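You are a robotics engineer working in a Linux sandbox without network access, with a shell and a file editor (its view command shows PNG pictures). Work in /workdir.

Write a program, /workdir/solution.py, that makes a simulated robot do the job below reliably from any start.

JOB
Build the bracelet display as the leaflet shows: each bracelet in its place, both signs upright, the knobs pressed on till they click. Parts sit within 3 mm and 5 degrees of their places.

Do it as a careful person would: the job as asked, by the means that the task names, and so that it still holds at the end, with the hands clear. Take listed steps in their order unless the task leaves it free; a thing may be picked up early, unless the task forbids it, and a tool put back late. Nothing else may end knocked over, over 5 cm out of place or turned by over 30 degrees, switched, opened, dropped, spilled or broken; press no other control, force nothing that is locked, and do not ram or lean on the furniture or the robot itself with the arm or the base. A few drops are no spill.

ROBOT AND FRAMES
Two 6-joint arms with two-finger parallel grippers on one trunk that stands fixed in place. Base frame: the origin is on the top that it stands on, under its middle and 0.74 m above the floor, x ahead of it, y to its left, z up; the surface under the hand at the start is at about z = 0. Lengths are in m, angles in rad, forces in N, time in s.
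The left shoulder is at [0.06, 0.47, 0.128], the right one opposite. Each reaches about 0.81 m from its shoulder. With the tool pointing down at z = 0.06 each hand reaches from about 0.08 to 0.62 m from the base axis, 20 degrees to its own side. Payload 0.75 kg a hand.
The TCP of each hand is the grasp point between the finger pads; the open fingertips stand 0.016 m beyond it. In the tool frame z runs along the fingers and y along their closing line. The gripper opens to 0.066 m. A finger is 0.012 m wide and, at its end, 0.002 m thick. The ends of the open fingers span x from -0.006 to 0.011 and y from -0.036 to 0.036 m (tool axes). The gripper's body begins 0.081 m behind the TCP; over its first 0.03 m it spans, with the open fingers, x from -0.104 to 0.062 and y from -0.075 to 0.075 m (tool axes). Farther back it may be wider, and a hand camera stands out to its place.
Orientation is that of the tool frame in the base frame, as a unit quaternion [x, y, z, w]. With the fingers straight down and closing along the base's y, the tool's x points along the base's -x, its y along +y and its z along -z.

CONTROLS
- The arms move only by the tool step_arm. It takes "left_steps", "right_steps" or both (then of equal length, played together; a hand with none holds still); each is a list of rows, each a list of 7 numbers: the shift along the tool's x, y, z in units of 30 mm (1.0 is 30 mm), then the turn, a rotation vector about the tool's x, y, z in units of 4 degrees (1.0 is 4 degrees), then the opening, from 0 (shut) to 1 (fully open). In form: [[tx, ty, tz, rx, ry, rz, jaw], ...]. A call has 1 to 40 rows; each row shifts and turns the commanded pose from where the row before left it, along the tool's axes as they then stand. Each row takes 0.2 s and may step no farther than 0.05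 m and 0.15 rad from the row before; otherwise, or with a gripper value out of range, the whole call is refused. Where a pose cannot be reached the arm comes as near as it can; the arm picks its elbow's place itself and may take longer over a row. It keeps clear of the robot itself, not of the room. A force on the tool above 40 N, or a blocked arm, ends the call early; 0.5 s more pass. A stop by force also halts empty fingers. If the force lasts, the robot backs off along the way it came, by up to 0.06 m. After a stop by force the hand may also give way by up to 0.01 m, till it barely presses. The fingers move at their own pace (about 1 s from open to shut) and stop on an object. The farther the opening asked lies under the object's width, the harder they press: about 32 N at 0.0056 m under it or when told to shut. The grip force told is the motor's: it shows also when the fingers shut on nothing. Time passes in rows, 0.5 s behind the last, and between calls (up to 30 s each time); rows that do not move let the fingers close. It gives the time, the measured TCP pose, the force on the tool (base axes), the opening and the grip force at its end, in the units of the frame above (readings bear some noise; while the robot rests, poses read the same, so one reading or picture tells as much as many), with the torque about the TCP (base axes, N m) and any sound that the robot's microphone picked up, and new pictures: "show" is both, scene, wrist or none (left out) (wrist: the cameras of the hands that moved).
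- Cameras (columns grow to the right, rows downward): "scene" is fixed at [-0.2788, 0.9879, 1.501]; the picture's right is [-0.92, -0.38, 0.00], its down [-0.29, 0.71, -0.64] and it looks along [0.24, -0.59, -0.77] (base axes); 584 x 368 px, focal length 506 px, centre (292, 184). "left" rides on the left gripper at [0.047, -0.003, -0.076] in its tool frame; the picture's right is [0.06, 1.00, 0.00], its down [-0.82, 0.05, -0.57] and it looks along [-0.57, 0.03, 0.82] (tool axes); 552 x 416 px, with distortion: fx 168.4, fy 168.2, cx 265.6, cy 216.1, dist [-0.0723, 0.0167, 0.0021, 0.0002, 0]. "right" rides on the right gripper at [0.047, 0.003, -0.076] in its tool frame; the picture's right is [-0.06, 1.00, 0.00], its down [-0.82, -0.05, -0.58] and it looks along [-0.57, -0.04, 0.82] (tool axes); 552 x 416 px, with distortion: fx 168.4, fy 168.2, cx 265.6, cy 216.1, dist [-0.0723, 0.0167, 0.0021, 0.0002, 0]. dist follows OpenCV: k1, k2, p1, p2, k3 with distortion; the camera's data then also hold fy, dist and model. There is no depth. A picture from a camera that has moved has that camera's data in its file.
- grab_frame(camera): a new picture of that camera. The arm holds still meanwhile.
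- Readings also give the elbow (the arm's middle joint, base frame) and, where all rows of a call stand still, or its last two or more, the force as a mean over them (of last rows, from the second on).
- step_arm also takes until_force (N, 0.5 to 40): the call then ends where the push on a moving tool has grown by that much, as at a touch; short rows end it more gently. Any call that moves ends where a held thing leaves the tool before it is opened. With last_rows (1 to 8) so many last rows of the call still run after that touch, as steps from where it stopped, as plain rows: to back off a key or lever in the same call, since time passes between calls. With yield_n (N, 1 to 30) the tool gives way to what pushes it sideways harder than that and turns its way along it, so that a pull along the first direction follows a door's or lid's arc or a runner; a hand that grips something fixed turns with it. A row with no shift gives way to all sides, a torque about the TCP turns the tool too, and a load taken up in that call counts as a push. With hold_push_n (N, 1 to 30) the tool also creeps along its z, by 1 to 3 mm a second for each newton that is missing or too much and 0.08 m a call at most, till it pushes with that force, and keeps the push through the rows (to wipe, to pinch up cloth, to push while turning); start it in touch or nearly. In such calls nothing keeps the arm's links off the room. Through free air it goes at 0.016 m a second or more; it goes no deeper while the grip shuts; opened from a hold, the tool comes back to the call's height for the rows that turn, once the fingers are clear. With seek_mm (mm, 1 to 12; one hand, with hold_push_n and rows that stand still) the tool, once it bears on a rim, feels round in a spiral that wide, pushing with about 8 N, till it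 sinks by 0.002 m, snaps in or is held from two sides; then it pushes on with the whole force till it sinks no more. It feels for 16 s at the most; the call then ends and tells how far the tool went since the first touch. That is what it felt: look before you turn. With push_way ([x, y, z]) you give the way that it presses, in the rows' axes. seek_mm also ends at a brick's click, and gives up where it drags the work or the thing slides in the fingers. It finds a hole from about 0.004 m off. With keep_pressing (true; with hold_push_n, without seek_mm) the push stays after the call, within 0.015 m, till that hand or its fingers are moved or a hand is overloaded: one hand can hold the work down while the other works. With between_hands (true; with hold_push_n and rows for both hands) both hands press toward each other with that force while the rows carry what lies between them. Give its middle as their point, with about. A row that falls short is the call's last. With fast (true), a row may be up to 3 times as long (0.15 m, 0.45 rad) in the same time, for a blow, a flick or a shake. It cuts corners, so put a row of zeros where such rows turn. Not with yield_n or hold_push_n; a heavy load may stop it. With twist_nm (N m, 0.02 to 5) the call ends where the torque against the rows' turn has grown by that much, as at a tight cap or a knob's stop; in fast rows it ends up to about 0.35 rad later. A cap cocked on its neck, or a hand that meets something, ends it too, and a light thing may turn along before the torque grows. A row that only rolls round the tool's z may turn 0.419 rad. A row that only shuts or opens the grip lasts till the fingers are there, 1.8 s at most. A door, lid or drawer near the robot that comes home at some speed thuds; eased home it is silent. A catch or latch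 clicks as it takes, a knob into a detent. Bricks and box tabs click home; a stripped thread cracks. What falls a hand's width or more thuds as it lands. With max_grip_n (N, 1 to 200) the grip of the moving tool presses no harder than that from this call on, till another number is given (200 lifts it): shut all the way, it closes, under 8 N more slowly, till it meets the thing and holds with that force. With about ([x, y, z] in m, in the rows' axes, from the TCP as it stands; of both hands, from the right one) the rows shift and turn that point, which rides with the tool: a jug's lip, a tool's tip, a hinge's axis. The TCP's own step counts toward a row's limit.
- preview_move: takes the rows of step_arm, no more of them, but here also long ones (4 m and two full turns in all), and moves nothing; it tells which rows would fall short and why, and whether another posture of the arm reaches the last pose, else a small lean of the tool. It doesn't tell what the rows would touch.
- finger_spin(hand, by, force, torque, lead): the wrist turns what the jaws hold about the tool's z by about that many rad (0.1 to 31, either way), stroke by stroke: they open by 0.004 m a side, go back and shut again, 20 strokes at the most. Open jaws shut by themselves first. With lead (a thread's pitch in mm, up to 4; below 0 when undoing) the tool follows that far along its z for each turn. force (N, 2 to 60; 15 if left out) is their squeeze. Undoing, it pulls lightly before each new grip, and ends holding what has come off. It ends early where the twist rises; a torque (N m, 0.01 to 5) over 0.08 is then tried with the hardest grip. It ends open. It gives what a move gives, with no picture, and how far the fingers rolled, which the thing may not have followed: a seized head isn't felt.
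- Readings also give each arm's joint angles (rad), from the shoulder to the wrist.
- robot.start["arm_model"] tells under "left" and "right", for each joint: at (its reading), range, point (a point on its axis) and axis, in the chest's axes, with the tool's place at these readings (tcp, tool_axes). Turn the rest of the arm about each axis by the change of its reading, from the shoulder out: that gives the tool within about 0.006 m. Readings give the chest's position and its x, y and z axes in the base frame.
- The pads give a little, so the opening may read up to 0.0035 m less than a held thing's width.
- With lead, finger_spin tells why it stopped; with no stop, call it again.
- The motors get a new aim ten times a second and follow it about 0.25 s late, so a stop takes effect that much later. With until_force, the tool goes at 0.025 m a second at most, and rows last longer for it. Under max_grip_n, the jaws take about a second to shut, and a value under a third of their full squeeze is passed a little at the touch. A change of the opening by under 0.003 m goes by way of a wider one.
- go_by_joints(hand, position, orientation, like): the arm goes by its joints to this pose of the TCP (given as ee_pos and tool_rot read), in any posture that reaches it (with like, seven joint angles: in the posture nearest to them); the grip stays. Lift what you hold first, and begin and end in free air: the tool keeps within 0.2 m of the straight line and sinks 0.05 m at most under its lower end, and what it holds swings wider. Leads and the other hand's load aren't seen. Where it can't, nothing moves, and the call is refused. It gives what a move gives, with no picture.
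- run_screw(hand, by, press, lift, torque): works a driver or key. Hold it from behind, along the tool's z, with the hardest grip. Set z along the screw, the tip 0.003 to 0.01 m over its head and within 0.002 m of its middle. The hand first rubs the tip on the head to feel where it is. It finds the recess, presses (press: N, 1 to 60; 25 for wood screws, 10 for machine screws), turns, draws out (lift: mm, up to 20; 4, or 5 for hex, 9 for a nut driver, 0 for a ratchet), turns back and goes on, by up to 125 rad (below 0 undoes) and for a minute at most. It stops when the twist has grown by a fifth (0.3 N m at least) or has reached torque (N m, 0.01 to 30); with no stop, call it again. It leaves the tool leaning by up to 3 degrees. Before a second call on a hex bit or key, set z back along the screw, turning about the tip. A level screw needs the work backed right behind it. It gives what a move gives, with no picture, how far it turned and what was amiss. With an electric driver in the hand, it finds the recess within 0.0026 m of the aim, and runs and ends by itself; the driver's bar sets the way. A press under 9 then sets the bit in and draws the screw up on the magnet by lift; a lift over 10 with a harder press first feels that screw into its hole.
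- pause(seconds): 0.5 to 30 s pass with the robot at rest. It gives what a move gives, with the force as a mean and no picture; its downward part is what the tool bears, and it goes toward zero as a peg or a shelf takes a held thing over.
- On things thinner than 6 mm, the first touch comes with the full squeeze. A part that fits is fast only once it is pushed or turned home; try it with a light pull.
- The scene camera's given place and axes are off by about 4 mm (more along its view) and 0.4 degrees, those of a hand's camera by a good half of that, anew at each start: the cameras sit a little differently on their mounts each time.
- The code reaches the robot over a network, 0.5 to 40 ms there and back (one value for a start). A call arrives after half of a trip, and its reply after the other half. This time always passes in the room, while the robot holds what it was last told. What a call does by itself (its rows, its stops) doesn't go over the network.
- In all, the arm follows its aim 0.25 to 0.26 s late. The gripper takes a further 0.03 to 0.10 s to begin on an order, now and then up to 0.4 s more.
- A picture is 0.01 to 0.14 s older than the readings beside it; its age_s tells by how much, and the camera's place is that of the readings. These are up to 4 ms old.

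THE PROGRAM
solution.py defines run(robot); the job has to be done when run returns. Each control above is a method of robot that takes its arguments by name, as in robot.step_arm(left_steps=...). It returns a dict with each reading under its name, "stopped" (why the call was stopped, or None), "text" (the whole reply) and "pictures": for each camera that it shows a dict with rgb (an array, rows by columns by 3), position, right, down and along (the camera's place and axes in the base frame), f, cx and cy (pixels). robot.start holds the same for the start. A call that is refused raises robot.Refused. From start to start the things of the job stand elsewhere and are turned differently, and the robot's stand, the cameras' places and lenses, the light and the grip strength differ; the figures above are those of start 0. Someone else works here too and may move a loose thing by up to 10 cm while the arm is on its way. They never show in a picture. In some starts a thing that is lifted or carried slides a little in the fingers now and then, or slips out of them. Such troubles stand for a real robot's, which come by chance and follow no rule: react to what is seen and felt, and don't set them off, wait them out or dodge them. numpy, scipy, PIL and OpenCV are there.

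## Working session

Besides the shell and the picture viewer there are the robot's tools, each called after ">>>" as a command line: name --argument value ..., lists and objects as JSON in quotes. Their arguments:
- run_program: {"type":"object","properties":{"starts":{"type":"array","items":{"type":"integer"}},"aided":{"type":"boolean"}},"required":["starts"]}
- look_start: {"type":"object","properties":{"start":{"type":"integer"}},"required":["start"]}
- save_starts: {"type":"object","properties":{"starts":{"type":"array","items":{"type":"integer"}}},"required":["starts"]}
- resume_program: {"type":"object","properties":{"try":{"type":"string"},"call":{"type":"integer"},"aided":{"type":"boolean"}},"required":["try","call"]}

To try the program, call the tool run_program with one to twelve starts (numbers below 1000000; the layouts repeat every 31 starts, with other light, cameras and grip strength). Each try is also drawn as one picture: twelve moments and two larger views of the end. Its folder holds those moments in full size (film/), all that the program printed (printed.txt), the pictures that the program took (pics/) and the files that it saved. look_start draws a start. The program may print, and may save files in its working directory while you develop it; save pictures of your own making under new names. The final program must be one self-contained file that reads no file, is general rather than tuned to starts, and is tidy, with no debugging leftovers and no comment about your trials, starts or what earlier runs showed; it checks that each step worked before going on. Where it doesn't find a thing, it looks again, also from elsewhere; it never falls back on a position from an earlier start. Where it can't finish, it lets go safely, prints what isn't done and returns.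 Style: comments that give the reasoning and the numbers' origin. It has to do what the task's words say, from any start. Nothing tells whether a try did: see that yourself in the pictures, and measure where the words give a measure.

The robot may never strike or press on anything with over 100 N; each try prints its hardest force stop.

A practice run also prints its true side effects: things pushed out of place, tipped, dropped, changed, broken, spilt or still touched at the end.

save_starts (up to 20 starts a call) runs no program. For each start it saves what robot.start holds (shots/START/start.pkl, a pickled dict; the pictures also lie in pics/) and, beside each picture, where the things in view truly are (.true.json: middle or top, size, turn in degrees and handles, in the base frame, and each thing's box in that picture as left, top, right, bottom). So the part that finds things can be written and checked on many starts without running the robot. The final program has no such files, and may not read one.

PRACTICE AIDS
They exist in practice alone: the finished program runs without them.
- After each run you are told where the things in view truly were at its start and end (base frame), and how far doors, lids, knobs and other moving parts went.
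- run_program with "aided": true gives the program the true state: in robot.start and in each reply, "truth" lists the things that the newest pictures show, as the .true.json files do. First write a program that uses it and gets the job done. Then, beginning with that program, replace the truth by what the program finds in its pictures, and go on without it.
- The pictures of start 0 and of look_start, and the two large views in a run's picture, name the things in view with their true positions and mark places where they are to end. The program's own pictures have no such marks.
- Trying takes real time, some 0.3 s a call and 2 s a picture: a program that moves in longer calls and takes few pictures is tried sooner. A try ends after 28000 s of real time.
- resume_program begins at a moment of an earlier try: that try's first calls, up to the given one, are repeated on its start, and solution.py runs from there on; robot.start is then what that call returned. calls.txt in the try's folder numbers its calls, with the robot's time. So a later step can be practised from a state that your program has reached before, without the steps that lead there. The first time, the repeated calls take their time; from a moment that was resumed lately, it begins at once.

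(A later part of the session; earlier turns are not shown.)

>>> run_program --starts '[230,234,236,240,242,231,233,235,237,239]' --aided true

```text
start 230: the program ran to its end; ended at 113 s after 53 calls; force stops 0; side effects: none; picture: runs/045_start230/film.png
truly, at the start (base frame, m): display base middle [0.376, -0.083, 0.022], turned -90.0 degrees; display roll middle [0.156, 0.245, 0.049], turned 173.0 degrees; display roll middle [0.451, -0.396, 0.049], turned 126.0 degrees; purple bracelet middle [0.061, -0.249, 0.009], turned 1.0 degrees; teal bracelet middle [0.138, 0.058, 0.009], turned -118.0 degrees; pink bracelet middle [0.449, -0.267, 0.009], turned 178.0 degrees; yellow bracelet middle [0.427, 0.12, 0.009], turned -4.0 degrees; white bracelet middle [0.312, 0.115, 0.009], turned 26.0 degrees; grey bracelet middle [0.325, -0.267, 0.009], turned 31.0 degrees; top bar middle [0.121, -0.108, 0.01], turned -120.0 degrees; header sign middle [0.259, -0.375, 0.035], turned -70.0 degrees; price sign middle [0.203, -0.396, 0.03], turned -70.0 degrees; brass knob middle [0.427, 0.254, 0.011], turned 4.0 degrees; brass knob middle [0.276, 0.217, 0.011], turned -139.0 degrees; hand crank middle [0.404, 0.32, 0.031], turned -180.0 degrees; bar rest middle [0.188, -0.153, 0.006], turned -61.0 degrees
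truly, at the end (base frame, m): display base middle [0.376, -0.083, 0.022], turned -90.0 degrees; display roll middle [0.156, 0.245, 0.049], turned 173.0 degrees; display roll middle [0.451, -0.396, 0.049], turned 126.0 degrees; purple bracelet middle [0.061, -0.249, 0.009], turned 1.0 degrees; teal bracelet middle [0.138, 0.058, 0.009], turned -118.0 degrees; pink bracelet middle [0.449, -0.267, 0.009], turned 178.0 degrees; yellow bracelet middle [0.427, 0.12, 0.009], turned -4.0 degrees; white bracelet middle [0.312, 0.115, 0.009], turned 26.0 degrees; grey bracelet middle [0.325, -0.267, 0.009], turned 31.0 degrees; top bar middle [0.121, -0.108, 0.01], turned -120.0 degrees; header sign middle [0.259, -0.375, 0.035], turned -70.0 degrees; price sign middle [0.203, -0.396, 0.03], turned -70.0 degrees; brass knob middle [0.427, 0.254, 0.011], turned 4.0 degrees; brass knob middle [0.276, 0.217, 0.011], turned -139.0 degrees; sign holder middle [0.231, -0.386, 0.01], turned -70.0 degrees; cover plate middle [0.26, 0.397, 0.013], turned -90.0 degrees

start 234: the program ran to its end; ended at 2174 s after 1397 calls; force stops 0; side effects: none; picture: runs/045_start234/film.png
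truly, at the start (base frame, m): display base middle [0.348, -0.082, 0.022], turned -88.0 degrees; display roll middle [0.138, 0.242, 0.049], turned -130.0 degrees; display roll middle [0.474, -0.066, 0.049], turned 142.0 degrees; purple bracelet middle [0.34, -0.453, 0.009], turned -148.0 degrees; teal bracelet middle [0.331, 0.117, 0.009], turned 143.0 degrees; pink bracelet middle [0.535, -0.362, 0.009], turned 125.0 degrees; yellow bracelet middle [0.126, 0.137, 0.009], turned -119.0 degrees; white bracelet middle [0.437, 0.183, 0.009], turned -87.0 degrees; grey bracelet middle [0.175, -0.267, 0.009], turned -155.0 degrees; top bar middle [0.133, -0.103, 0.019], turned 47.0 degrees; header sign middle [0.345, -0.313, 0.035], turned -58.0 degrees; price sign middle [0.294, -0.345, 0.03], turned -58.0 degrees; brass knob middle [0.477, 0.099, 0.011], turned 153.0 degrees; brass knob middle [0.159, 0.021, 0.011], turned 54.0 degrees; hand crank middle [0.404, 0.32, 0.031], turned -180.0 degrees; sign holder middle [0.32, -0.329, 0.01], turned -58.0 degrees
truly, at the end (base frame, m): display base middle [0.348, -0.082, 0.022], turned -88.0 degrees; display roll middle [0.359, -0.019, 0.071], turned -102.0 degrees; display roll middle [0.404, -0.113, 0.071], turned 135.0 degrees; purple bracelet middle [0.34, -0.453, 0.009], turned -148.0 degrees; teal bracelet middle [0.331, 0.117, 0.009], turned 143.0 degrees; pink bracelet middle [0.535, -0.362, 0.009], turned 125.0 degrees; yellow bracelet middle [0.126, 0.137, 0.009], turned -119.0 degrees; white bracelet middle [0.437, 0.183, 0.009], turned -87.0 degrees; grey bracelet middle [0.175, -0.267, 0.009], turned -155.0 degrees; top bar middle [0.133, -0.103, 0.019], turned 47.0 degrees; header sign middle [0.345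, -0.313, 0.035], turned -58.0 degrees; price sign middle [0.294, -0.345, 0.03], turned -58.0 degrees; brass knob middle [0.477, 0.099, 0.011], turned 153.0 degrees; brass knob middle [0.159, 0.021, 0.011], turned 54.0 degrees; cover plate middle [0.26, 0.397, 0.013], turned -90.0 degrees; cord hook middle [0.39, 0.425, 0.029], turned -90.0 degrees

start 236: the program ran to its end; ended at 2177 s after 1407 calls; force stops 0; side effects: none; picture: runs/045_start236/film.png
truly, at the start (base frame, m): display base middle [0.369, -0.073, 0.022], turned -86.0 degrees; display roll middle [0.276, 0.258, 0.049], turned 98.0 degrees; display roll middle [0.481, -0.113, 0.049], turned 165.0 degrees; purple bracelet middle [0.48, -0.377, 0.009], turned 44.0 degrees; teal bracelet middle [0.081, 0.086, 0.009], turned -108.0 degrees; pink bracelet middle [0.469, -0.27, 0.009], turned -82.0 degrees; yellow bracelet middle [0.195, 0.157, 0.009], turned -26.0 degrees; white bracelet middle [0.232, 0.056, 0.009], turned 163.0 degrees; grey bracelet middle [0.226, -0.42, 0.009], turned -141.0 degrees; top bar middle [0.119, -0.085, 0.01], turned -68.0 degrees; header sign middle [0.33, -0.265, 0.035], turned -81.0 degrees; price sign middle [0.271, -0.274, 0.03], turned -81.0 degrees; brass knob middle [0.388, 0.176, 0.011], turned 35.0 degrees; brass knob middle [0.323, 0.143, 0.011], turned -180.0 degrees; sign holder middle [0.301, -0.27, 0.01], turned -81.0 degrees; bar rest middle [0.21, -0.08, 0.006], turned -90.0 degrees
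truly, at the end (base frame, m): display base middle [0.369, -0.073, 0.022], turned -86.0 degrees; display roll middle [0.379, -0.01, 0.071], turned 129.0 degrees; display roll middle [0.43, -0.121, 0.071], turned 166.0 degrees; purple bracelet middle [0.48, -0.377, 0.009], turned 44.0 degrees; teal bracelet middle [0.081, 0.086, 0.009], turned -108.0 degrees; pink bracelet middle [0.469, -0.27, 0.009], turned -82.0 degrees; yellow bracelet middle [0.195, 0.157, 0.009], turned -26.0 degrees; white bracelet middle [0.232, 0.056, 0.009], turned 163.0 degrees; grey bracelet middle [0.226, -0.42, 0.009], turned -141.0 degrees; top bar middle [0.119, -0.085, 0.01], turned -68.0 degrees; header sign middle [0.33, -0.265, 0.035], turned -81.0 degrees; price sign middle [0.271, -0.274, 0.03], turned -81.0 degrees; brass knob middle [0.388, 0.176, 0.011], turned 35.0 degrees; brass knob middle [0.323, 0.143, 0.011], turned -180.0 degrees; cover plate middle [0.26, 0.397, 0.013], turned -90.0 degrees; cord hook middle [0.39, 0.475, 0.029], turned -90.0 degrees

start 240: the program ran to its end; ended at 2355 s after 1418 calls; force stops 0; side effects: none; picture: runs/045_start240/film.png
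truly, at the start (base frame, m): display base middle [0.337, -0.079, 0.022], turned -91.0 degrees; display roll middle [0.145, 0.225, 0.049], turned -14.0 degrees; display roll middle [0.449, -0.099, 0.049], turned 163.0 degrees; purple bracelet middle [0.091, -0.234, 0.009], turned -25.0 degrees; teal bracelet middle [0.22, 0.035, 0.009], turned 0.0 degrees; pink bracelet middle [0.449, -0.266, 0.009], turned 21.0 degrees; yellow bracelet middle [0.407, 0.114, 0.009], turned 65.0 degrees; white bracelet middle [0.284, 0.144, 0.009], turned -6.0 degrees; grey bracelet middle [0.387, -0.438, 0.009], turned 59.0 degrees; top bar middle [0.13, -0.093, 0.01], turned -85.0 degrees; header sign middle [0.291, -0.371, 0.035], turned -117.0 degrees; price sign middle [0.238, -0.344, 0.03], turned -117.0 degrees; brass knob middle [0.147, 0.079, 0.011], turned 151.0 degrees; brass knob middle [0.215, 0.15, 0.011], turned 28.0 degrees; sign holder middle [0.265, -0.358, 0.01], turned -117.0 degrees; bar rest middle [0.21, -0.08, 0.006], turned -90.0 degrees
truly, at the end (base frame, m): display base middle [0.337, -0.079, 0.022], turned -91.0 degrees; display roll middle [0.352, -0.017, 0.071], turned 27.0 degrees; display roll middle [0.415, -0.111, 0.049], turned 165.0 degrees; purple bracelet middle [0.091, -0.234, 0.009], turned -25.0 degrees; teal bracelet middle [0.22, 0.035, 0.009], turned 0.0 degrees; pink bracelet middle [0.449, -0.266, 0.009], turned 21.0 degrees; yellow bracelet middle [0.407, 0.114, 0.009], turned 65.0 degrees; white bracelet middle [0.284, 0.144, 0.009], turned -6.0 degrees; grey bracelet middle [0.387, -0.438, 0.009], turned 59.0 degrees; top bar middle [0.13, -0.093, 0.01], turned -85.0 degrees; header sign middle [0.291, -0.371, 0.035], turned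 -117.0 degrees; price sign middle [0.238, -0.344, 0.03], turned -117.0 degrees; brass knob middle [0.147, 0.079, 0.011], turned 151.0 degrees; brass knob middle [0.215, 0.15, 0.011], turned 28.0 degrees; sign holder middle [0.265, -0.358, 0.01], turned -117.0 degrees; cover plate middle [0.26, 0.397, 0.013], turned -90.0 degrees

start 242: the program ran to its end; ended at 705 s after 601 calls; force stops 0; side effects: none; picture: runs/045_start242/film.png
truly, at the start (base frame, m): display base middle [0.355, -0.104, 0.022], turned -92.0 degrees; display roll middle [0.389, 0.237, 0.049], turned -72.0 degrees; display roll middle [0.573, -0.401, 0.049], turned 162.0 degrees; purple bracelet middle [0.134, -0.233, 0.009], turned 158.0 degrees; teal bracelet middle [0.058, 0.104, 0.009], turned -166.0 degrees; pink bracelet middle [0.474, -0.196, 0.009], turned -75.0 degrees; yellow bracelet middle [0.394, 0.094, 0.009], turned 26.0 degrees; white bracelet middle [0.236, 0.094, 0.009], turned -88.0 degrees; grey bracelet middle [0.417, -0.362, 0.009], turned -61.0 degrees; top bar middle [0.162, -0.028, 0.017], turned -38.0 degrees; header sign middle [0.259, -0.397, 0.035], turned -107.0 degrees; price sign middle [0.202, -0.379, 0.03], turned -107.0 degrees; brass knob middle [0.406, 0.177, 0.011], turned 163.0 degrees; brass knob middle [0.309, 0.265, 0.011], turned 133.0 degrees; sign holder middle [0.23, -0.388, 0.01], turned -107.0 degrees; bar rest middle [0.174, -0.021, 0.006], turned -89.0 degrees
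truly, at the end (base frame, m): display base middle [0.355, -0.104, 0.022], turned -92.0 degrees; display roll middle [0.371, -0.043, 0.071], turned -56.0 degrees; display roll middle [0.367, -0.167, 0.071], turned 22.0 degrees; purple bracelet middle [0.368, -0.044, 0.031], turned -157.0 degrees; teal bracelet middle [0.365, -0.165, 0.031], turned 153.0 degrees; pink bracelet middle [0.368, -0.043, 0.049], turned 179.0 degrees; yellow bracelet middle [0.394, 0.094, 0.009], turned 26.0 degrees; white bracelet middle [0.236, 0.094, 0.009], turned -88.0 degrees; grey bracelet middle [0.417, -0.362, 0.009], turned -61.0 degrees; top bar middle [0.162, -0.028, 0.017], turned -38.0 degrees; header sign middle [0.259, -0.397, 0.035], turned -107.0 degrees; price sign middle [0.202, -0.379, 0.03], turned -107.0 degrees; brass knob middle [0.406, 0.177, 0.011], turned 163.0 degrees; brass knob middle [0.309, 0.265, 0.011], turned 133.0 degrees; cover plate middle [0.26, 0.397, 0.013], turned -90.0 degrees; sign holder middle [0.23, -0.388, 0.01], turned -107.0 degrees

start 231: the program ran to its end; ended at 2394 s after 1435 calls; force stops 0; side effects: none; picture: runs/045_start231/film.png
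truly, at the start (base frame, m): display base middle [0.336, -0.084, 0.022], turned -94.0 degrees; display roll middle [0.466, 0.105, 0.049], turned 95.0 degrees; display roll middle [0.46, -0.048, 0.049], turned 171.0 degrees; purple bracelet middle [0.104, -0.207, 0.009], turned -97.0 degrees; teal bracelet middle [0.205, 0.018, 0.009], turned 26.0 degrees; pink bracelet middle [0.445, -0.265, 0.009], turned 121.0 degrees; yellow bracelet middle [0.36, 0.17, 0.009], turned 177.0 degrees; white bracelet middle [0.576, 0.199, 0.009], turned -44.0 degrees; grey bracelet middle [0.409, -0.435, 0.009], turned -159.0 degrees; top bar middle [0.195, -0.147, 0.022], turned -91.0 degrees; header sign middle [0.34, -0.313, 0.035], turned -114.0 degrees; price sign middle [0.285, -0.288, 0.03], turned -114.0 degrees; brass knob middle [0.124, -0.037, 0.011], turned 134.0 degrees; brass knob middle [0.405, 0.092, 0.011], turned 158.0 degrees; sign holder middle [0.312, -0.3, 0.01], turned -114.0 degrees; bar rest middle [0.195, -0.147, 0.006], turned -91.0 degrees
truly, at the end (base frame, m): display base middle [0.336, -0.084, 0.022], turned -94.0 degrees; display roll middle [0.354, -0.023, 0.071], turned 75.0 degrees; display roll middle [0.419, -0.08, 0.049], turned 175.0 degrees; purple bracelet middle [0.104, -0.207, 0.009], turned -97.0 degrees; teal bracelet middle [0.205, 0.018, 0.009], turned 26.0 degrees; pink bracelet middle [0.445, -0.265, 0.009], turned 121.0 degrees; yellow bracelet middle [0.36, 0.17, 0.009], turned 177.0 degrees; white bracelet middle [0.576, 0.199, 0.009], turned -44.0 degrees; grey bracelet middle [0.409, -0.435, 0.009], turned -159.0 degrees; top bar middle [0.195, -0.147, 0.022], turned -91.0 degrees; header sign middle [0.34, -0.313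, 0.035], turned -114.0 degrees; price sign middle [0.285, -0.288, 0.03], turned -114.0 degrees; brass knob middle [0.124, -0.037, 0.011], turned 134.0 degrees; brass knob middle [0.405, 0.092, 0.011], turned 158.0 degrees; cover plate middle [0.26, 0.397, 0.013], turned -90.0 degrees; cord hook middle [0.39, 0.425, 0.029], turned -90.0 degrees

start 233: the program ran to its end; ended at 395 s after 306 calls; force stops 0; side effects: none; picture: runs/045_start233/film.png
truly, at the start (base frame, m): display base middle [0.344, -0.094, 0.022], turned -90.0 degrees; display roll middle [0.39, 0.182, 0.049], turned -175.0 degrees; display roll middle [0.476, -0.054, 0.049], turned 32.0 degrees; purple bracelet middle [0.14, -0.284, 0.009], turned 3.0 degrees; teal bracelet middle [0.383, 0.096, 0.009], turned 154.0 degrees; pink bracelet middle [0.406, -0.341, 0.009], turned 10.0 degrees; yellow bracelet middle [0.551, 0.213, 0.009], turned 167.0 degrees; white bracelet middle [0.207, 0.23, 0.009], turned -133.0 degrees; grey bracelet middle [0.086, -0.121, 0.009], turned -1.0 degrees; top bar middle [0.185, 0.066, 0.01], turned -148.0 degrees; header sign middle [0.292, -0.363, 0.035], turned -79.0 degrees; price sign middle [0.233, -0.374, 0.03], turned -79.0 degrees; brass knob middle [0.328, 0.175, 0.011], turned -153.0 degrees; brass knob middle [0.467, 0.044, 0.011], turned -77.0 degrees; bar rest middle [0.21, -0.08, 0.006], turned -90.0 degrees; hand crank middle [0.404, 0.32, 0.031], turned -180.0 degrees
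truly, at the end (base frame, m): display base middle [0.345, -0.094, 0.022], turned -90.0 degrees; display roll middle [0.359, -0.032, 0.071], turned -159.0 degrees; display roll middle [0.359, -0.157, 0.071], turned -12.0 degrees; purple bracelet middle [0.357, -0.034, 0.031], turned -156.0 degrees; teal bracelet middle [0.423, -0.129, 0.023], turned -92.0 degrees; pink bracelet middle [0.406, -0.341, 0.009], turned 10.0 degrees; yellow bracelet middle [0.551, 0.213, 0.009], turned 167.0 degrees; white bracelet middle [0.207, 0.23, 0.009], turned -133.0 degrees; grey bracelet middle [0.086, -0.121, 0.009], turned -1.0 degrees; top bar middle [0.185, 0.066, 0.01], turned -148.0 degrees; header sign middle [0.292, -0.363, 0.035], turned -79.0 degrees; price sign middle [0.233, -0.374, 0.03], turned -79.0 degrees; brass knob middle [0.328, 0.175, 0.011], turned -153.0 degrees; brass knob middle [0.467, 0.044, 0.011], turned -77.0 degrees; bar rest middle [0.21, -0.08, 0.006], turned -90.0 degrees; sign holder middle [0.263, -0.368, 0.01], turned -79.0 degrees
EXC IndexError('index 6 is out of bounds for axis 1 with size 5')

start 235: the program ran to its end; ended at 656 s after 531 calls; force stops 0; side effects: none; picture: runs/045_start235/film.png
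truly, at the start (base frame, m): display base middle [0.354, -0.079, 0.022], turned -90.0 degrees; display roll middle [0.417, 0.234, 0.049], turned -150.0 degrees; display roll middle [0.473, -0.08, 0.049], turned -40.0 degrees; purple bracelet middle [0.107, -0.298, 0.009], turned -153.0 degrees; teal bracelet middle [0.141, 0.056, 0.009], turned -80.0 degrees; pink bracelet middle [0.414, -0.251, 0.009], turned 101.0 degrees; yellow bracelet middle [0.446, 0.098, 0.009], turned -19.0 degrees; white bracelet middle [0.27, 0.143, 0.009], turned -107.0 degrees; grey bracelet middle [0.228, -0.251, 0.009], turned -179.0 degrees; top bar middle [0.135, -0.088, 0.01], turned -70.0 degrees; header sign middle [0.298, -0.36, 0.035], turned -91.0 degrees; price sign middle [0.238, -0.359, 0.03], turned -91.0 degrees; brass knob middle [0.112, 0.125, 0.011], turned 9.0 degrees; brass knob middle [0.239, 0.049, 0.011], turned -159.0 degrees; bar rest middle [0.2, -0.086, 0.006], turned -99.0 degrees; leaflet middle [0.619, -0.075, 0.133], turned -90.0 degrees
truly, at the end (base frame, m): display base middle [0.363, -0.078, 0.022], turned -90.0 degrees; display roll middle [0.377, -0.016, 0.071], turned -159.0 degrees; display roll middle [0.376, -0.14, 0.071], turned 166.0 degrees; purple bracelet middle [0.373, -0.017, 0.031], turned -154.0 degrees; teal bracelet middle [0.375, -0.139, 0.031], turned 155.0 degrees; pink bracelet middle [0.374, -0.017, 0.049], turned 180.0 degrees; yellow bracelet middle [0.446, 0.098, 0.009], turned -19.0 degrees; white bracelet middle [0.27, 0.143, 0.009], turned -107.0 degrees; grey bracelet middle [0.228, -0.251, 0.009], turned -179.0 degrees; top bar middle [0.135, -0.088, 0.01], turned -70.0 degrees; header sign middle [0.298, -0.36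, 0.035], turned -91.0 degrees; price sign middle [0.238, -0.359, 0.03], turned -91.0 degrees; brass knob middle [0.112, 0.125, 0.011], turned 9.0 degrees; brass knob middle [0.239, 0.049, 0.011], turned -159.0 degrees; cover plate middle [0.26, 0.397, 0.013], turned -90.0 degrees; sign holder middle [0.268, -0.36, 0.01], turned -91.0 degrees

start 237: the program ran to its end; ended at 368 s after 324 calls; force stops 0; side effects: none; picture: runs/045_start237/film.png
truly, at the start (base frame, m): display base middle [0.339, -0.079, 0.022], turned -85.0 degrees; display roll middle [0.341, 0.241, 0.049], turned -62.0 degrees; display roll middle [0.413, -0.428, 0.049], turned -6.0 degrees; purple bracelet middle [0.143, -0.2, 0.009], turned -145.0 degrees; teal bracelet middle [0.167, 0.039, 0.009], turned 142.0 degrees; pink bracelet middle [0.44, -0.273, 0.009], turned 4.0 degrees; yellow bracelet middle [0.455, 0.099, 0.009], turned -18.0 degrees; white bracelet middle [0.31, 0.132, 0.009], turned 23.0 degrees; grey bracelet middle [0.33, -0.262, 0.009], turned 29.0 degrees; top bar middle [0.462, -0.058, 0.01], turned -94.0 degrees; header sign middle [0.352, -0.381, 0.035], turned -81.0 degrees; price sign middle [0.292, -0.39, 0.03], turned -81.0 degrees; brass knob middle [0.466, 0.181, 0.011], turned 145.0 degrees; brass knob middle [0.13, -0.055, 0.011], turned -103.0 degrees; hand crank middle [0.404, 0.32, 0.031], turned -180.0 degrees; sign holder middle [0.322, -0.386, 0.01], turned -81.0 degrees
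truly, at the end (base frame, m): display base middle [0.339, -0.079, 0.022], turned -85.0 degrees; display roll middle [0.348, -0.016, 0.071], turned -35.0 degrees; display roll middle [0.359, -0.139, 0.071], turned 99.0 degrees; purple bracelet middle [0.346, -0.018, 0.031], turned -150.0 degrees; teal bracelet middle [0.333, -0.094, 0.036], turned 154.0 degrees; pink bracelet middle [0.445, -0.267, 0.009], turned 4.0 degrees; yellow bracelet middle [0.455, 0.099, 0.009], turned -18.0 degrees; white bracelet middle [0.31, 0.132, 0.009], turned 23.0 degrees; grey bracelet middle [0.33, -0.262, 0.009], turned 29.0 degrees; top bar middle [0.462, -0.058, 0.01], turned -94.0 degrees; header sign middle [0.349, -0.381, 0.035], turned -81.0 degrees; price sign middle [0.292, -0.39, 0.03], turned -81.0 degrees; brass knob middle [0.466, 0.181, 0.011], turned 145.0 degrees; brass knob middle [0.13, -0.055, 0.011], turned -103.0 degrees; bar rest middle [0.21, -0.08, 0.006], turned -90.0 degrees; cover plate middle [0.26, 0.397, 0.013], turned -90.0 degrees
EXC IndexError('index 5 is out of bounds for axis 1 with size 5')

start 239: the program ran to its end; ended at 1937 s after 1283 calls; force stops 0; side effects: none; picture: runs/045_start239/film.png
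truly, at the start (base frame, m): display base middle [0.372, -0.08, 0.022], turned -89.0 degrees; display roll middle [0.333, 0.212, 0.049], turned -69.0 degrees; display roll middle [0.238, -0.403, 0.049], turned -21.0 degrees; purple bracelet middle [0.397, -0.439, 0.009], turned 147.0 degrees; teal bracelet middle [0.087, -0.092, 0.009], turned -173.0 degrees; pink bracelet middle [0.446, -0.325, 0.009], turned 156.0 degrees; yellow bracelet middle [0.519, 0.179, 0.009], turned 63.0 degrees; white bracelet middle [0.224, 0.116, 0.009], turned -39.0 degrees; grey bracelet middle [0.336, -0.274, 0.009], turned 8.0 degrees; top bar middle [0.257, -0.047, 0.015], turned -75.0 degrees; header sign middle [0.203, -0.267, 0.035], turned -99.0 degrees; price sign middle [0.144, -0.257, 0.03], turned -99.0 degrees; brass knob middle [0.484, -0.014, 0.011], turned -40.0 degrees; brass knob middle [0.231, 0.24, 0.011], turned -109.0 degrees; bar rest middle [0.23, -0.092, 0.006], turned -76.0 degrees; sign holder middle [0.173, -0.262, 0.01], turned -99.0 degrees
truly, at the end (base frame, m):
```

```bash
cd /workdir; for s in 230 233 237; do echo "== $s"; tail -22 runs/045_start$s/out.txt | cut -c1-200; done
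```

```text
== 230
!! Giving up: the left hand's camera doesn't get to see the base.
!! Not done: display roll, display roll, purple bracelet, teal bracelet, pink bracelet, yellow bracelet, white bracelet, grey bracelet, top bar, brass knob, brass knob, price sign, header sign
END t 113.0 cpu 6
VERDICT disp 354.3/-22/-0/0 disp 258.3/-22/0/0 purp 402.8/-22/156/0 teal 324.2/-22/87/0 pink 253.8/-40/-2/0 yell 267.4/-40/176/0 whit 157.0/-58/-129/0 grey 140.8/-58/-174/0 top  270.2/-100/-30/0 bras 
== 233
    new = lambda *a, **k: f(old, *a, **k)
                          ~^^^^^^^^^^^^^^
  File "solution.py", line 2184, in _
    checkpoint(job, _st['rb'], n); old(job, part)
                                   ~~~^^^^^^^^^^^
  File "solution.py", line 1993, in mount
    move = plan(self.world, part, self.base.pose)
  File "solution.py", line 2109, in <lambda>
    new = lambda *a, **k: f(old, *a, **k)
                          ~^^^^^^^^^^^^^^
  File "solution.py", line 2160, in _
    m = old(world, part, base)
  File "solution.py", line 1466, in plan
    move = cheapest_move(world, part, base, part.grips)
  File "solution.py", line 1515, in cheapest_move
    takes, puts = {hand: taking_costs(world, part, hand) for hand in hands}, costs(base @ part.place, part.depth + 20 * MM)
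                         ~~~~~~~~~~~~^^^^^^^^^^^^^^^^^^^
  File "solution.py", line 1480, in taking_costs
    costs[index] += 1.5 * (tried == hand)
    ~~~~~^^^^^^^
IndexError: index 6 is out of bounds for axis 1 with size 5

== 237
    new = lambda *a, **k: f(old, *a, **k)
                          ~^^^^^^^^^^^^^^
  File "solution.py", line 2184, in _
    checkpoint(job, _st['rb'], n); old(job, part)
                                   ~~~^^^^^^^^^^^
  File "solution.py", line 1993, in mount
    move = plan(self.world, part, self.base.pose)
  File "solution.py", line 2109, in <lambda>
    new = lambda *a, **k: f(old, *a, **k)
                          ~^^^^^^^^^^^^^^
  File "solution.py", line 2160, in _
    m = old(world, part, base)
  File "solution.py", line 1466, in plan
    move = cheapest_move(world, part, base, part.grips)
  File "solution.py", line 1515, in cheapest_move
    takes, puts = {hand: taking_costs(world, part, hand) for hand in hands}, costs(base @ part.place, part.depth + 20 * MM)
                         ~~~~~~~~~~~~^^^^^^^^^^^^^^^^^^^
  File "solution.py", line 1480, in taking_costs
    costs[index] += 1.5 * (tried == hand)
    ~~~~~^^^^^^^
IndexError: index 5 is out of bounds for axis 1 with size 5
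```

```bash
cd /workdir && for s in 234 236 240 231 239; do echo "== $s"; grep -v "^ settle" runs/045_start$s/out.txt | awk '/DROP/{f=1} f' | head -22 | cut -c1-170; tail -4 runs/045_start$s/out.txt | cut -c1-200; done
```

```text
== 234
!! DROP display roll 5 8 [357.9 -151.6 131.6]
!! display roll: injected drop
display c111 r g0 y0 l24 $0.0 
 base#13 0.70/0.92 [-0.6 0.5 0.1]
 look#14 0.10 [1.6 -0.2 0.1][0.0 0.0 0.0] T[38.5 30.3 0.2]
!! display roll: it isn't where it was
!! find display roll False
!! find display roll False
!! find display roll False
!! find display roll False
!! find display roll False
display c168 r g0 y0 l24 $0.0 
 base#15 0.75/0.93 [-0.0 0.0 0.1]
 look#16 0.14 [1.2 -0.9 0.1][0.0 0.0 0.0] T[39.0 31.0 0.1]
!! display roll: it isn't where it was
!! find display roll False
!! find display roll False
!! find display roll False
!! find display roll False
!! find display roll False
display c226 r g0 y0 l24 $0.0 
 base#17 0.73/0.91 [0.1 -0.1 -0.1]
!! Giving up: the display roll won't go into its place.
!! Not done: display roll, purple bracelet, teal bracelet, pink bracelet, yellow bracelet, white bracelet, grey bracelet, top bar, brass knob, brass knob, price sign, header sign
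END t 2174.4 cpu 134
VERDICT disp 1.0/0/0/0 disp 50.2/0/-0/0 purp 432.2/-22/5/0 teal 260.5/-22/-14/0 pink 387.6/-40/-57/0 yell 369.0/-40/59/0 whit 219.5/-58/116/0 grey 222.9/-58/-2/0 top  230.0/-100/-45/14 bras 166.7/-110
== 236
!! DROP display roll 3 6 [387.7 -134.7 126.7]
!! display roll: injected drop
display c121 r g0 y0 l24 $0.0 
 base#13 0.95/0.96 [-0.2 0.7 -0.2]
 look#14 0.17 [0.9 -1.8 0.2][0.1 0.0 -0.0] T[41.9 14.5 0.3]
!! display roll: it isn't where it was
!! find display roll False
!! find display roll False
!! find display roll False
!! find display roll False
!! find display roll False
display c178 r g0 y0 l24 $0.0 
 base#15 0.96/0.96 [0.1 -0.3 -0.4]
 look#16 0.17 [1.5 0.5 0.1][0.0 0.0 -0.0] T[41.2 12.2 0.4]
!! display roll: it isn't where it was
!! find display roll False
!! find display roll False
!! find display roll False
!! find display roll False
!! find display roll False
display c236 r g0 y0 l24 $0.0 
 base#17 0.96/0.97 [-0.1 0.1 -0.4]
!! Giving up: the display roll won't go into its place.
!! Not done: display roll, purple bracelet, teal bracelet, pink bracelet, yellow bracelet, white bracelet, grey bracelet, top bar, brass knob, brass knob, price sign, header sign
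END t 2177.4 cpu 136
VERDICT disp 0.4/0/0/0 disp 44.6/0/-0/0 purp 382.0/-22/-165/0 teal 378.0/-22/93/0 pink 272.1/-40/94/0 yell 351.3/-40/150/0 whit 157.9/-58/4/0 grey 325.7/-58/10/0 top  264.3/-100/18/0 bras 163.0/-110/-
== 240
!! DROP display roll 2 7 [362.1 -135.4 133.7]
!! display roll: injected drop
!! find display roll False
!! find display roll False
!! find display roll False
!! find display roll False
!! find display roll False
!! find display roll False
!! find display roll False
display c163 r g0 y0 l24 $0.0 
 base#13 0.71/0.90 [0.7 0.8 -0.4]
 look#14 0.15 [-0.1 1.1 0.1][-0.0 0.0 -0.0] T[65.3 28.7 -21.9]
!! display roll: it isn't where it was
!! find display roll False
!! find display roll False
!! find display roll False
!! find display roll False
!! find display roll False
!! find display roll False
!! find display roll False
display c225 r g0 y0 l24 $0.0 
 base#15 0.89/0.94 [0.2 0.0 0.1]
!! Giving up: the display roll won't go into its place.
!! Not done: display roll, purple bracelet, teal bracelet, pink bracelet, yellow bracelet, white bracelet, grey bracelet, top bar, brass knob, brass knob, price sign, header sign
END t 2355.2 cpu 153
VERDICT disp 0.3/0/-0/0 disp 71.8/-22/0/0 purp 340.6/-22/131/0 teal 220.7/-22/-154/0 pink 267.0/-40/-158/0 yell 258.6/-40/-114/0 whit 176.5/-58/-160/0 grey 301.4/-58/-145/0 top  221.4/-100/6/0 bras 21
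== 231
!! DROP display roll 3 8 [364.2 -133.0 136.6]
!! display roll: injected drop
!! find display roll False
!! find display roll False
!! find display roll False
!! find display roll False
!! find display roll False
!! find display roll False
!! find display roll False
display c178 r g0 y0 l24 $0.0 
 base#13 0.75/0.89 [0.2 0.7 0.3]
 look#14 0.10 [0.3 -0.1 -0.0][0.0 0.0 0.0] T[72.5 67.4 -22.2]
!! display roll: it isn't where it was
!! find display roll False
!! find display roll False
!! find display roll False
!! find display roll False
!! find display roll False
!! find display roll False
!! find display roll False
display c240 r g0 y0 l24 $0.0 
 base#15 0.86/0.90 [-0.1 -0.0 0.2]
!! Giving up: the display roll won't go into its place.
!! Not done: display roll, purple bracelet, teal bracelet, pink bracelet, yellow bracelet, white bracelet, grey bracelet, top bar, brass knob, brass knob, price sign, header sign
END t 2393.7 cpu 151
VERDICT disp 0.3/0/0/0 disp 99.2/-22/-0/0 purp 308.5/-22/62/0 teal 217.4/-22/-125/0 pink 261.3/-40/-55/0 yell 317.1/-40/1/0 whit 313.8/-58/165/0 grey 294.6/-58/0/0 top  166.9/-88/3/0 bras 125.8/-110/-
== 239
!! DROP display roll 8 12 [380.4 -144.4 128.6]
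!! display roll: injected drop
display c100 r g0 y0 l24 $0.0 
 base#13 0.88/0.90 [-0.6 0.3 0.1]
 look#14 0.11 [0.3 0.1 0.0][-0.0 -0.0 0.0] T[-47.3 -60.9 -31.9]t63
!! display roll: it isn't where it was
!! find display roll [327.0 -184.1 50.0] T[-8.3 16.4 10.7]t63
display c112 r g1 y180 l-65 $6.0 relay[121.0 32.9] t90
 look#15 0.84 [1.6 -4.3 -2.3][0.2 0.1 -0.2] T[-9.7 20.7 13.2]t63
 last#16 0.79 [0.4 -0.4 -0.2][0.0 0.0 -0.0]
 held#17 0.55 w35.3 [0.7 0.2 -2.5][-0.2 -0.8 -0.3]
 held#18 0.57  [0.2 -0.0 -0.1][0.2 0.2 0.2]
 held#19 0.62  [0.1 -0.1 -0.3][0.1 -0.1 0.1]
 release [0.3 0.5 -0.7]
display c139 r g1 y180 l-39 $0.0 relay[140.0 0.0] t0
 look#20 0.74 [0.8 0.6 -0.8][0.2 0.1 -0.6] T[-14.4 26.0 0.7]t90
 last#21 0.76 [0.1 -0.5 -1.4][0.0 0.0 -0.0]
 held#22 0.81 w34.8 [-0.3 0.4 0.3][-0.4 -0.0 -0.3]
 held#23 0.95  [-0.0 0.1 0.0][-0.1 -0.0 -0.1]
 held#24 0.81  [0.9 -0.2 0.7][0.1 1.0 0.1]
 release [0.5 9.3 20.0]
!! display roll: a pose was not reached
!! Giving up: the display roll won't go into its place.
!! Not done: display roll, purple bracelet, teal bracelet, pink bracelet, yellow bracelet, white bracelet, grey bracelet, top bar, brass knob, brass knob, price sign, header sign
END t 1936.9 cpu 115
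VERDICT disp 0.2/0/0/0 disp 123.8/0/0/0 purp 423.1/-22/-59/0 teal 301.3/-22/31/0 pink 315.0/-40/-25/0 yell 343.8/-40/-118/0 whit 212.3/-58/165/0 grey 150.5/-58/161/0 top  133.1/-100/14/31 bras 99.2/-1
```

```bash
cd /workdir && cat src/40_calibration.py; cat runs/045_start230/calls.txt | cut -c1-110 | tail -32; ls runs/045_start230/pics | grep png | tr '\n' ' '
```

```text
# ------------------------------------------------------------------ calibration

class Calibration:
    """Finds each arm's joint offsets and its camera's mount.

    The fingers' outline ties the camera to the tool. The base, a plate of known size that lies flat on the table,
    is the target: seen from several postures, it has to come out at one place.
    """

    def __init__(self, arms):
        self.arms = arms
        self.mounts = {arm: np.zeros(6) for arm in arms}
        self.places = []         # x, y and yaw of the base; a new one whenever it has been moved
        self.evidence = []       # (arm, place, misfit as a function of the arm's values and the base's pose, weight)
        for arm in arms:         # the fingertips lie no more than "some millimetres" from where they are read
            def stray(own, base, arm=arm, joints=arm.joints):
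                return (arm.forward(joints + own[:, :6]) - arm.forward(joints))[:, :3, 3]
            self.evidence.append((arm, None, stray, np.eye(3) / (4 * MM) ** 2))

    def see_fingers(self, view):
        """Fit the mount to the straight edges of the fingers."""
        arm = view.arm
        points, along, outwards = [], [], []
        for side in (-1, 1):
            for a, b, out in FINGER_EDGES:
                count = int(np.linalg.norm(np.subtract(b, a)) / 5) + 4
                points.append((np.linspace(a, b, count) * MM + [0, view.opening / 2, 0]) * [1, side, 1])
                along += [unit(points[-1][-1] - points[-1][0])] * count
                outwards += [out] * count
        points, along, outwards = np.vstack(points), np.array(along), np.array(outwards)

        def seen(step, points):
            view.pose = nudged(arm.given_mount, step)
            return view.project(points)

        step, spread = self.mounts[arm], np.repeat([2 * MM, 0.2 * DEG], 3)      # the task's figures for the mount's error
        for reach in (16, 12, 8, 5, 3, 3):
            pixels = seen(step, points)
            normals = view.normals(points, along)[1]
            normals *= np.sign(((view.project(points + 1e-4 * outwards) - pixels) * normals).sum(1))[:, None]
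            found, merit = view.edges(pixels, normals, reach, BLACK)
            weights = (merit > 0.25) / max(0.3, reach / 6)
            result = least_squares(lambda s: np.r_[((seen(s, points) - found) * normals).sum(1) * weights, s / spread / 2],
                                   step, loss="cauchy", x_scale=spread)
            step = result.x
        if np.mean((np.abs(result.fun[:-6]) < 2) & (merit > 0.25)) > 0.5:      # else the base's pictures alone have to do
            self.evidence.append((arm, None, lambda own, base: own[:, 6:] - step, result.jac.T @ result.jac / 4))
            self.solve()

    def see_base(self, view, fit):
        """Add the base's pose as this picture shows it."""
        arm, joints, seen = view.arm, view.joints, inverse(view.pose) @ fit.pose

        def misfit(own, base):
            return difference(arm.forward(joints + own[:, :6]) @ nudged(arm.given_mount, own[:, 6:]) @ seen, base)

        noise = np.diag(np.repeat([0.4 * MM, 1.2e-3], 3) ** 2)      # what the encoders' counts leave open
        self.evidence.append((arm, len(self.places) - 1, misfit, np.linalg.inv(fit.doubt() + noise)))
        self.solve()

    def pictures(self, arm):
        """How many pictures of the base the arm has given."""
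        return sum(seer is arm and place is not None for seer, place, _, _ in self.evidence)

    def base(self):
        return flat(*self.places[-1])

    def solve(self):
        # The task's 2 to 6 degrees at the tool come mostly from the two rolling joints of the wrist.
        spread = np.tile([0.02, 0.01, 0.01, 0.04, 0.02, 0.04] + [2 * MM] * 3 + [0.2 * DEG] * 3, len(self.arms))
        values = np.concatenate([np.r_[arm.offsets, self.mounts[arm]] for arm in self.arms] + self.places)
        prior = np.diag(np.r_[spread ** -2, np.full(3 * len(self.places), 1e-9)])
        nudges = np.vstack([np.zeros(len(values)), 1e-6 * np.eye(len(values))])
        for _ in range(6):
            matrix, pull = prior.copy(), -prior @ values
            own, places = np.split(values + nudges, [len(spread)], axis=1)
            for arm, place, misfit, weight in self.evidence:
                base = None if place is None else flat(*places[:, 3 * place:3 * place + 3].T)
                misfits = misfit(own[:, 12 * self.arms.index(arm):][:, :12], base)
                slopes = (misfits[1:] - misfits[0]) / 1e-6
                weight = weight / np.sqrt(1 + misfits[0] @ weight @ misfits[0] / 16)      # no picture pulls harder than one of 4 sigma
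                matrix += slopes @ weight @ slopes.T
                pull -= slopes @ weight @ misfits[0]
            values = values + np.linalg.solve(matrix, pull)
        for arm, own in zip(self.arms, values[:len(spread)].reshape(-1, 12)):
            arm.offsets, self.mounts[arm], arm.mount = own[:6], own[6:], nudged(arm.given_mount, own[6:])
        self.places = list(values[len(spread):].reshape(-1, 3))
22 40.0 s step_arm
23 40.0 s grab_frame
24 44.8 s step_arm
25 47.5 s step_arm
26 47.6 s grab_frame
27 51.7 s step_arm
28 51.8 s grab_frame
29 54.3 s step_arm
30 54.3 s grab_frame
31 57.1 s step_arm
32 57.1 s grab_frame
33 63.9 s step_arm
34 63.9 s grab_frame
35 69.1 s step_arm
36 69.1 s grab_frame
37 72.1 s step_arm
38 72.1 s grab_frame
39 79.2 s step_arm
40 79.2 s grab_frame
41 88.2 s step_arm
42 89.1 s step_arm
43 89.1 s grab_frame
44 97.4 s step_arm
45 97.5 s grab_frame
46 100.8 s step_arm
47 100.8 s grab_frame
48 104.5 s step_arm
49 104.5 s grab_frame
50 107.7 s step_arm
51 107.7 s grab_frame
52 113.0 s step_arm
53 113.0 s grab_frame
000_left.png 000_right.png 000_scene.png 006_right.png 008_right.png 011_right.png 013_right.png 016_right.png 018_right.png 021_right.png 023_right.png 026_right.png 028_right.png 032_left.png 035_left.png 037_left.png 040_left.png 043_left.png 046_left.png 048_left.png 051_left.png 055_left.png 058_left.png 060_left.png 063_left.png 065_left.png 068_scene.png 
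```

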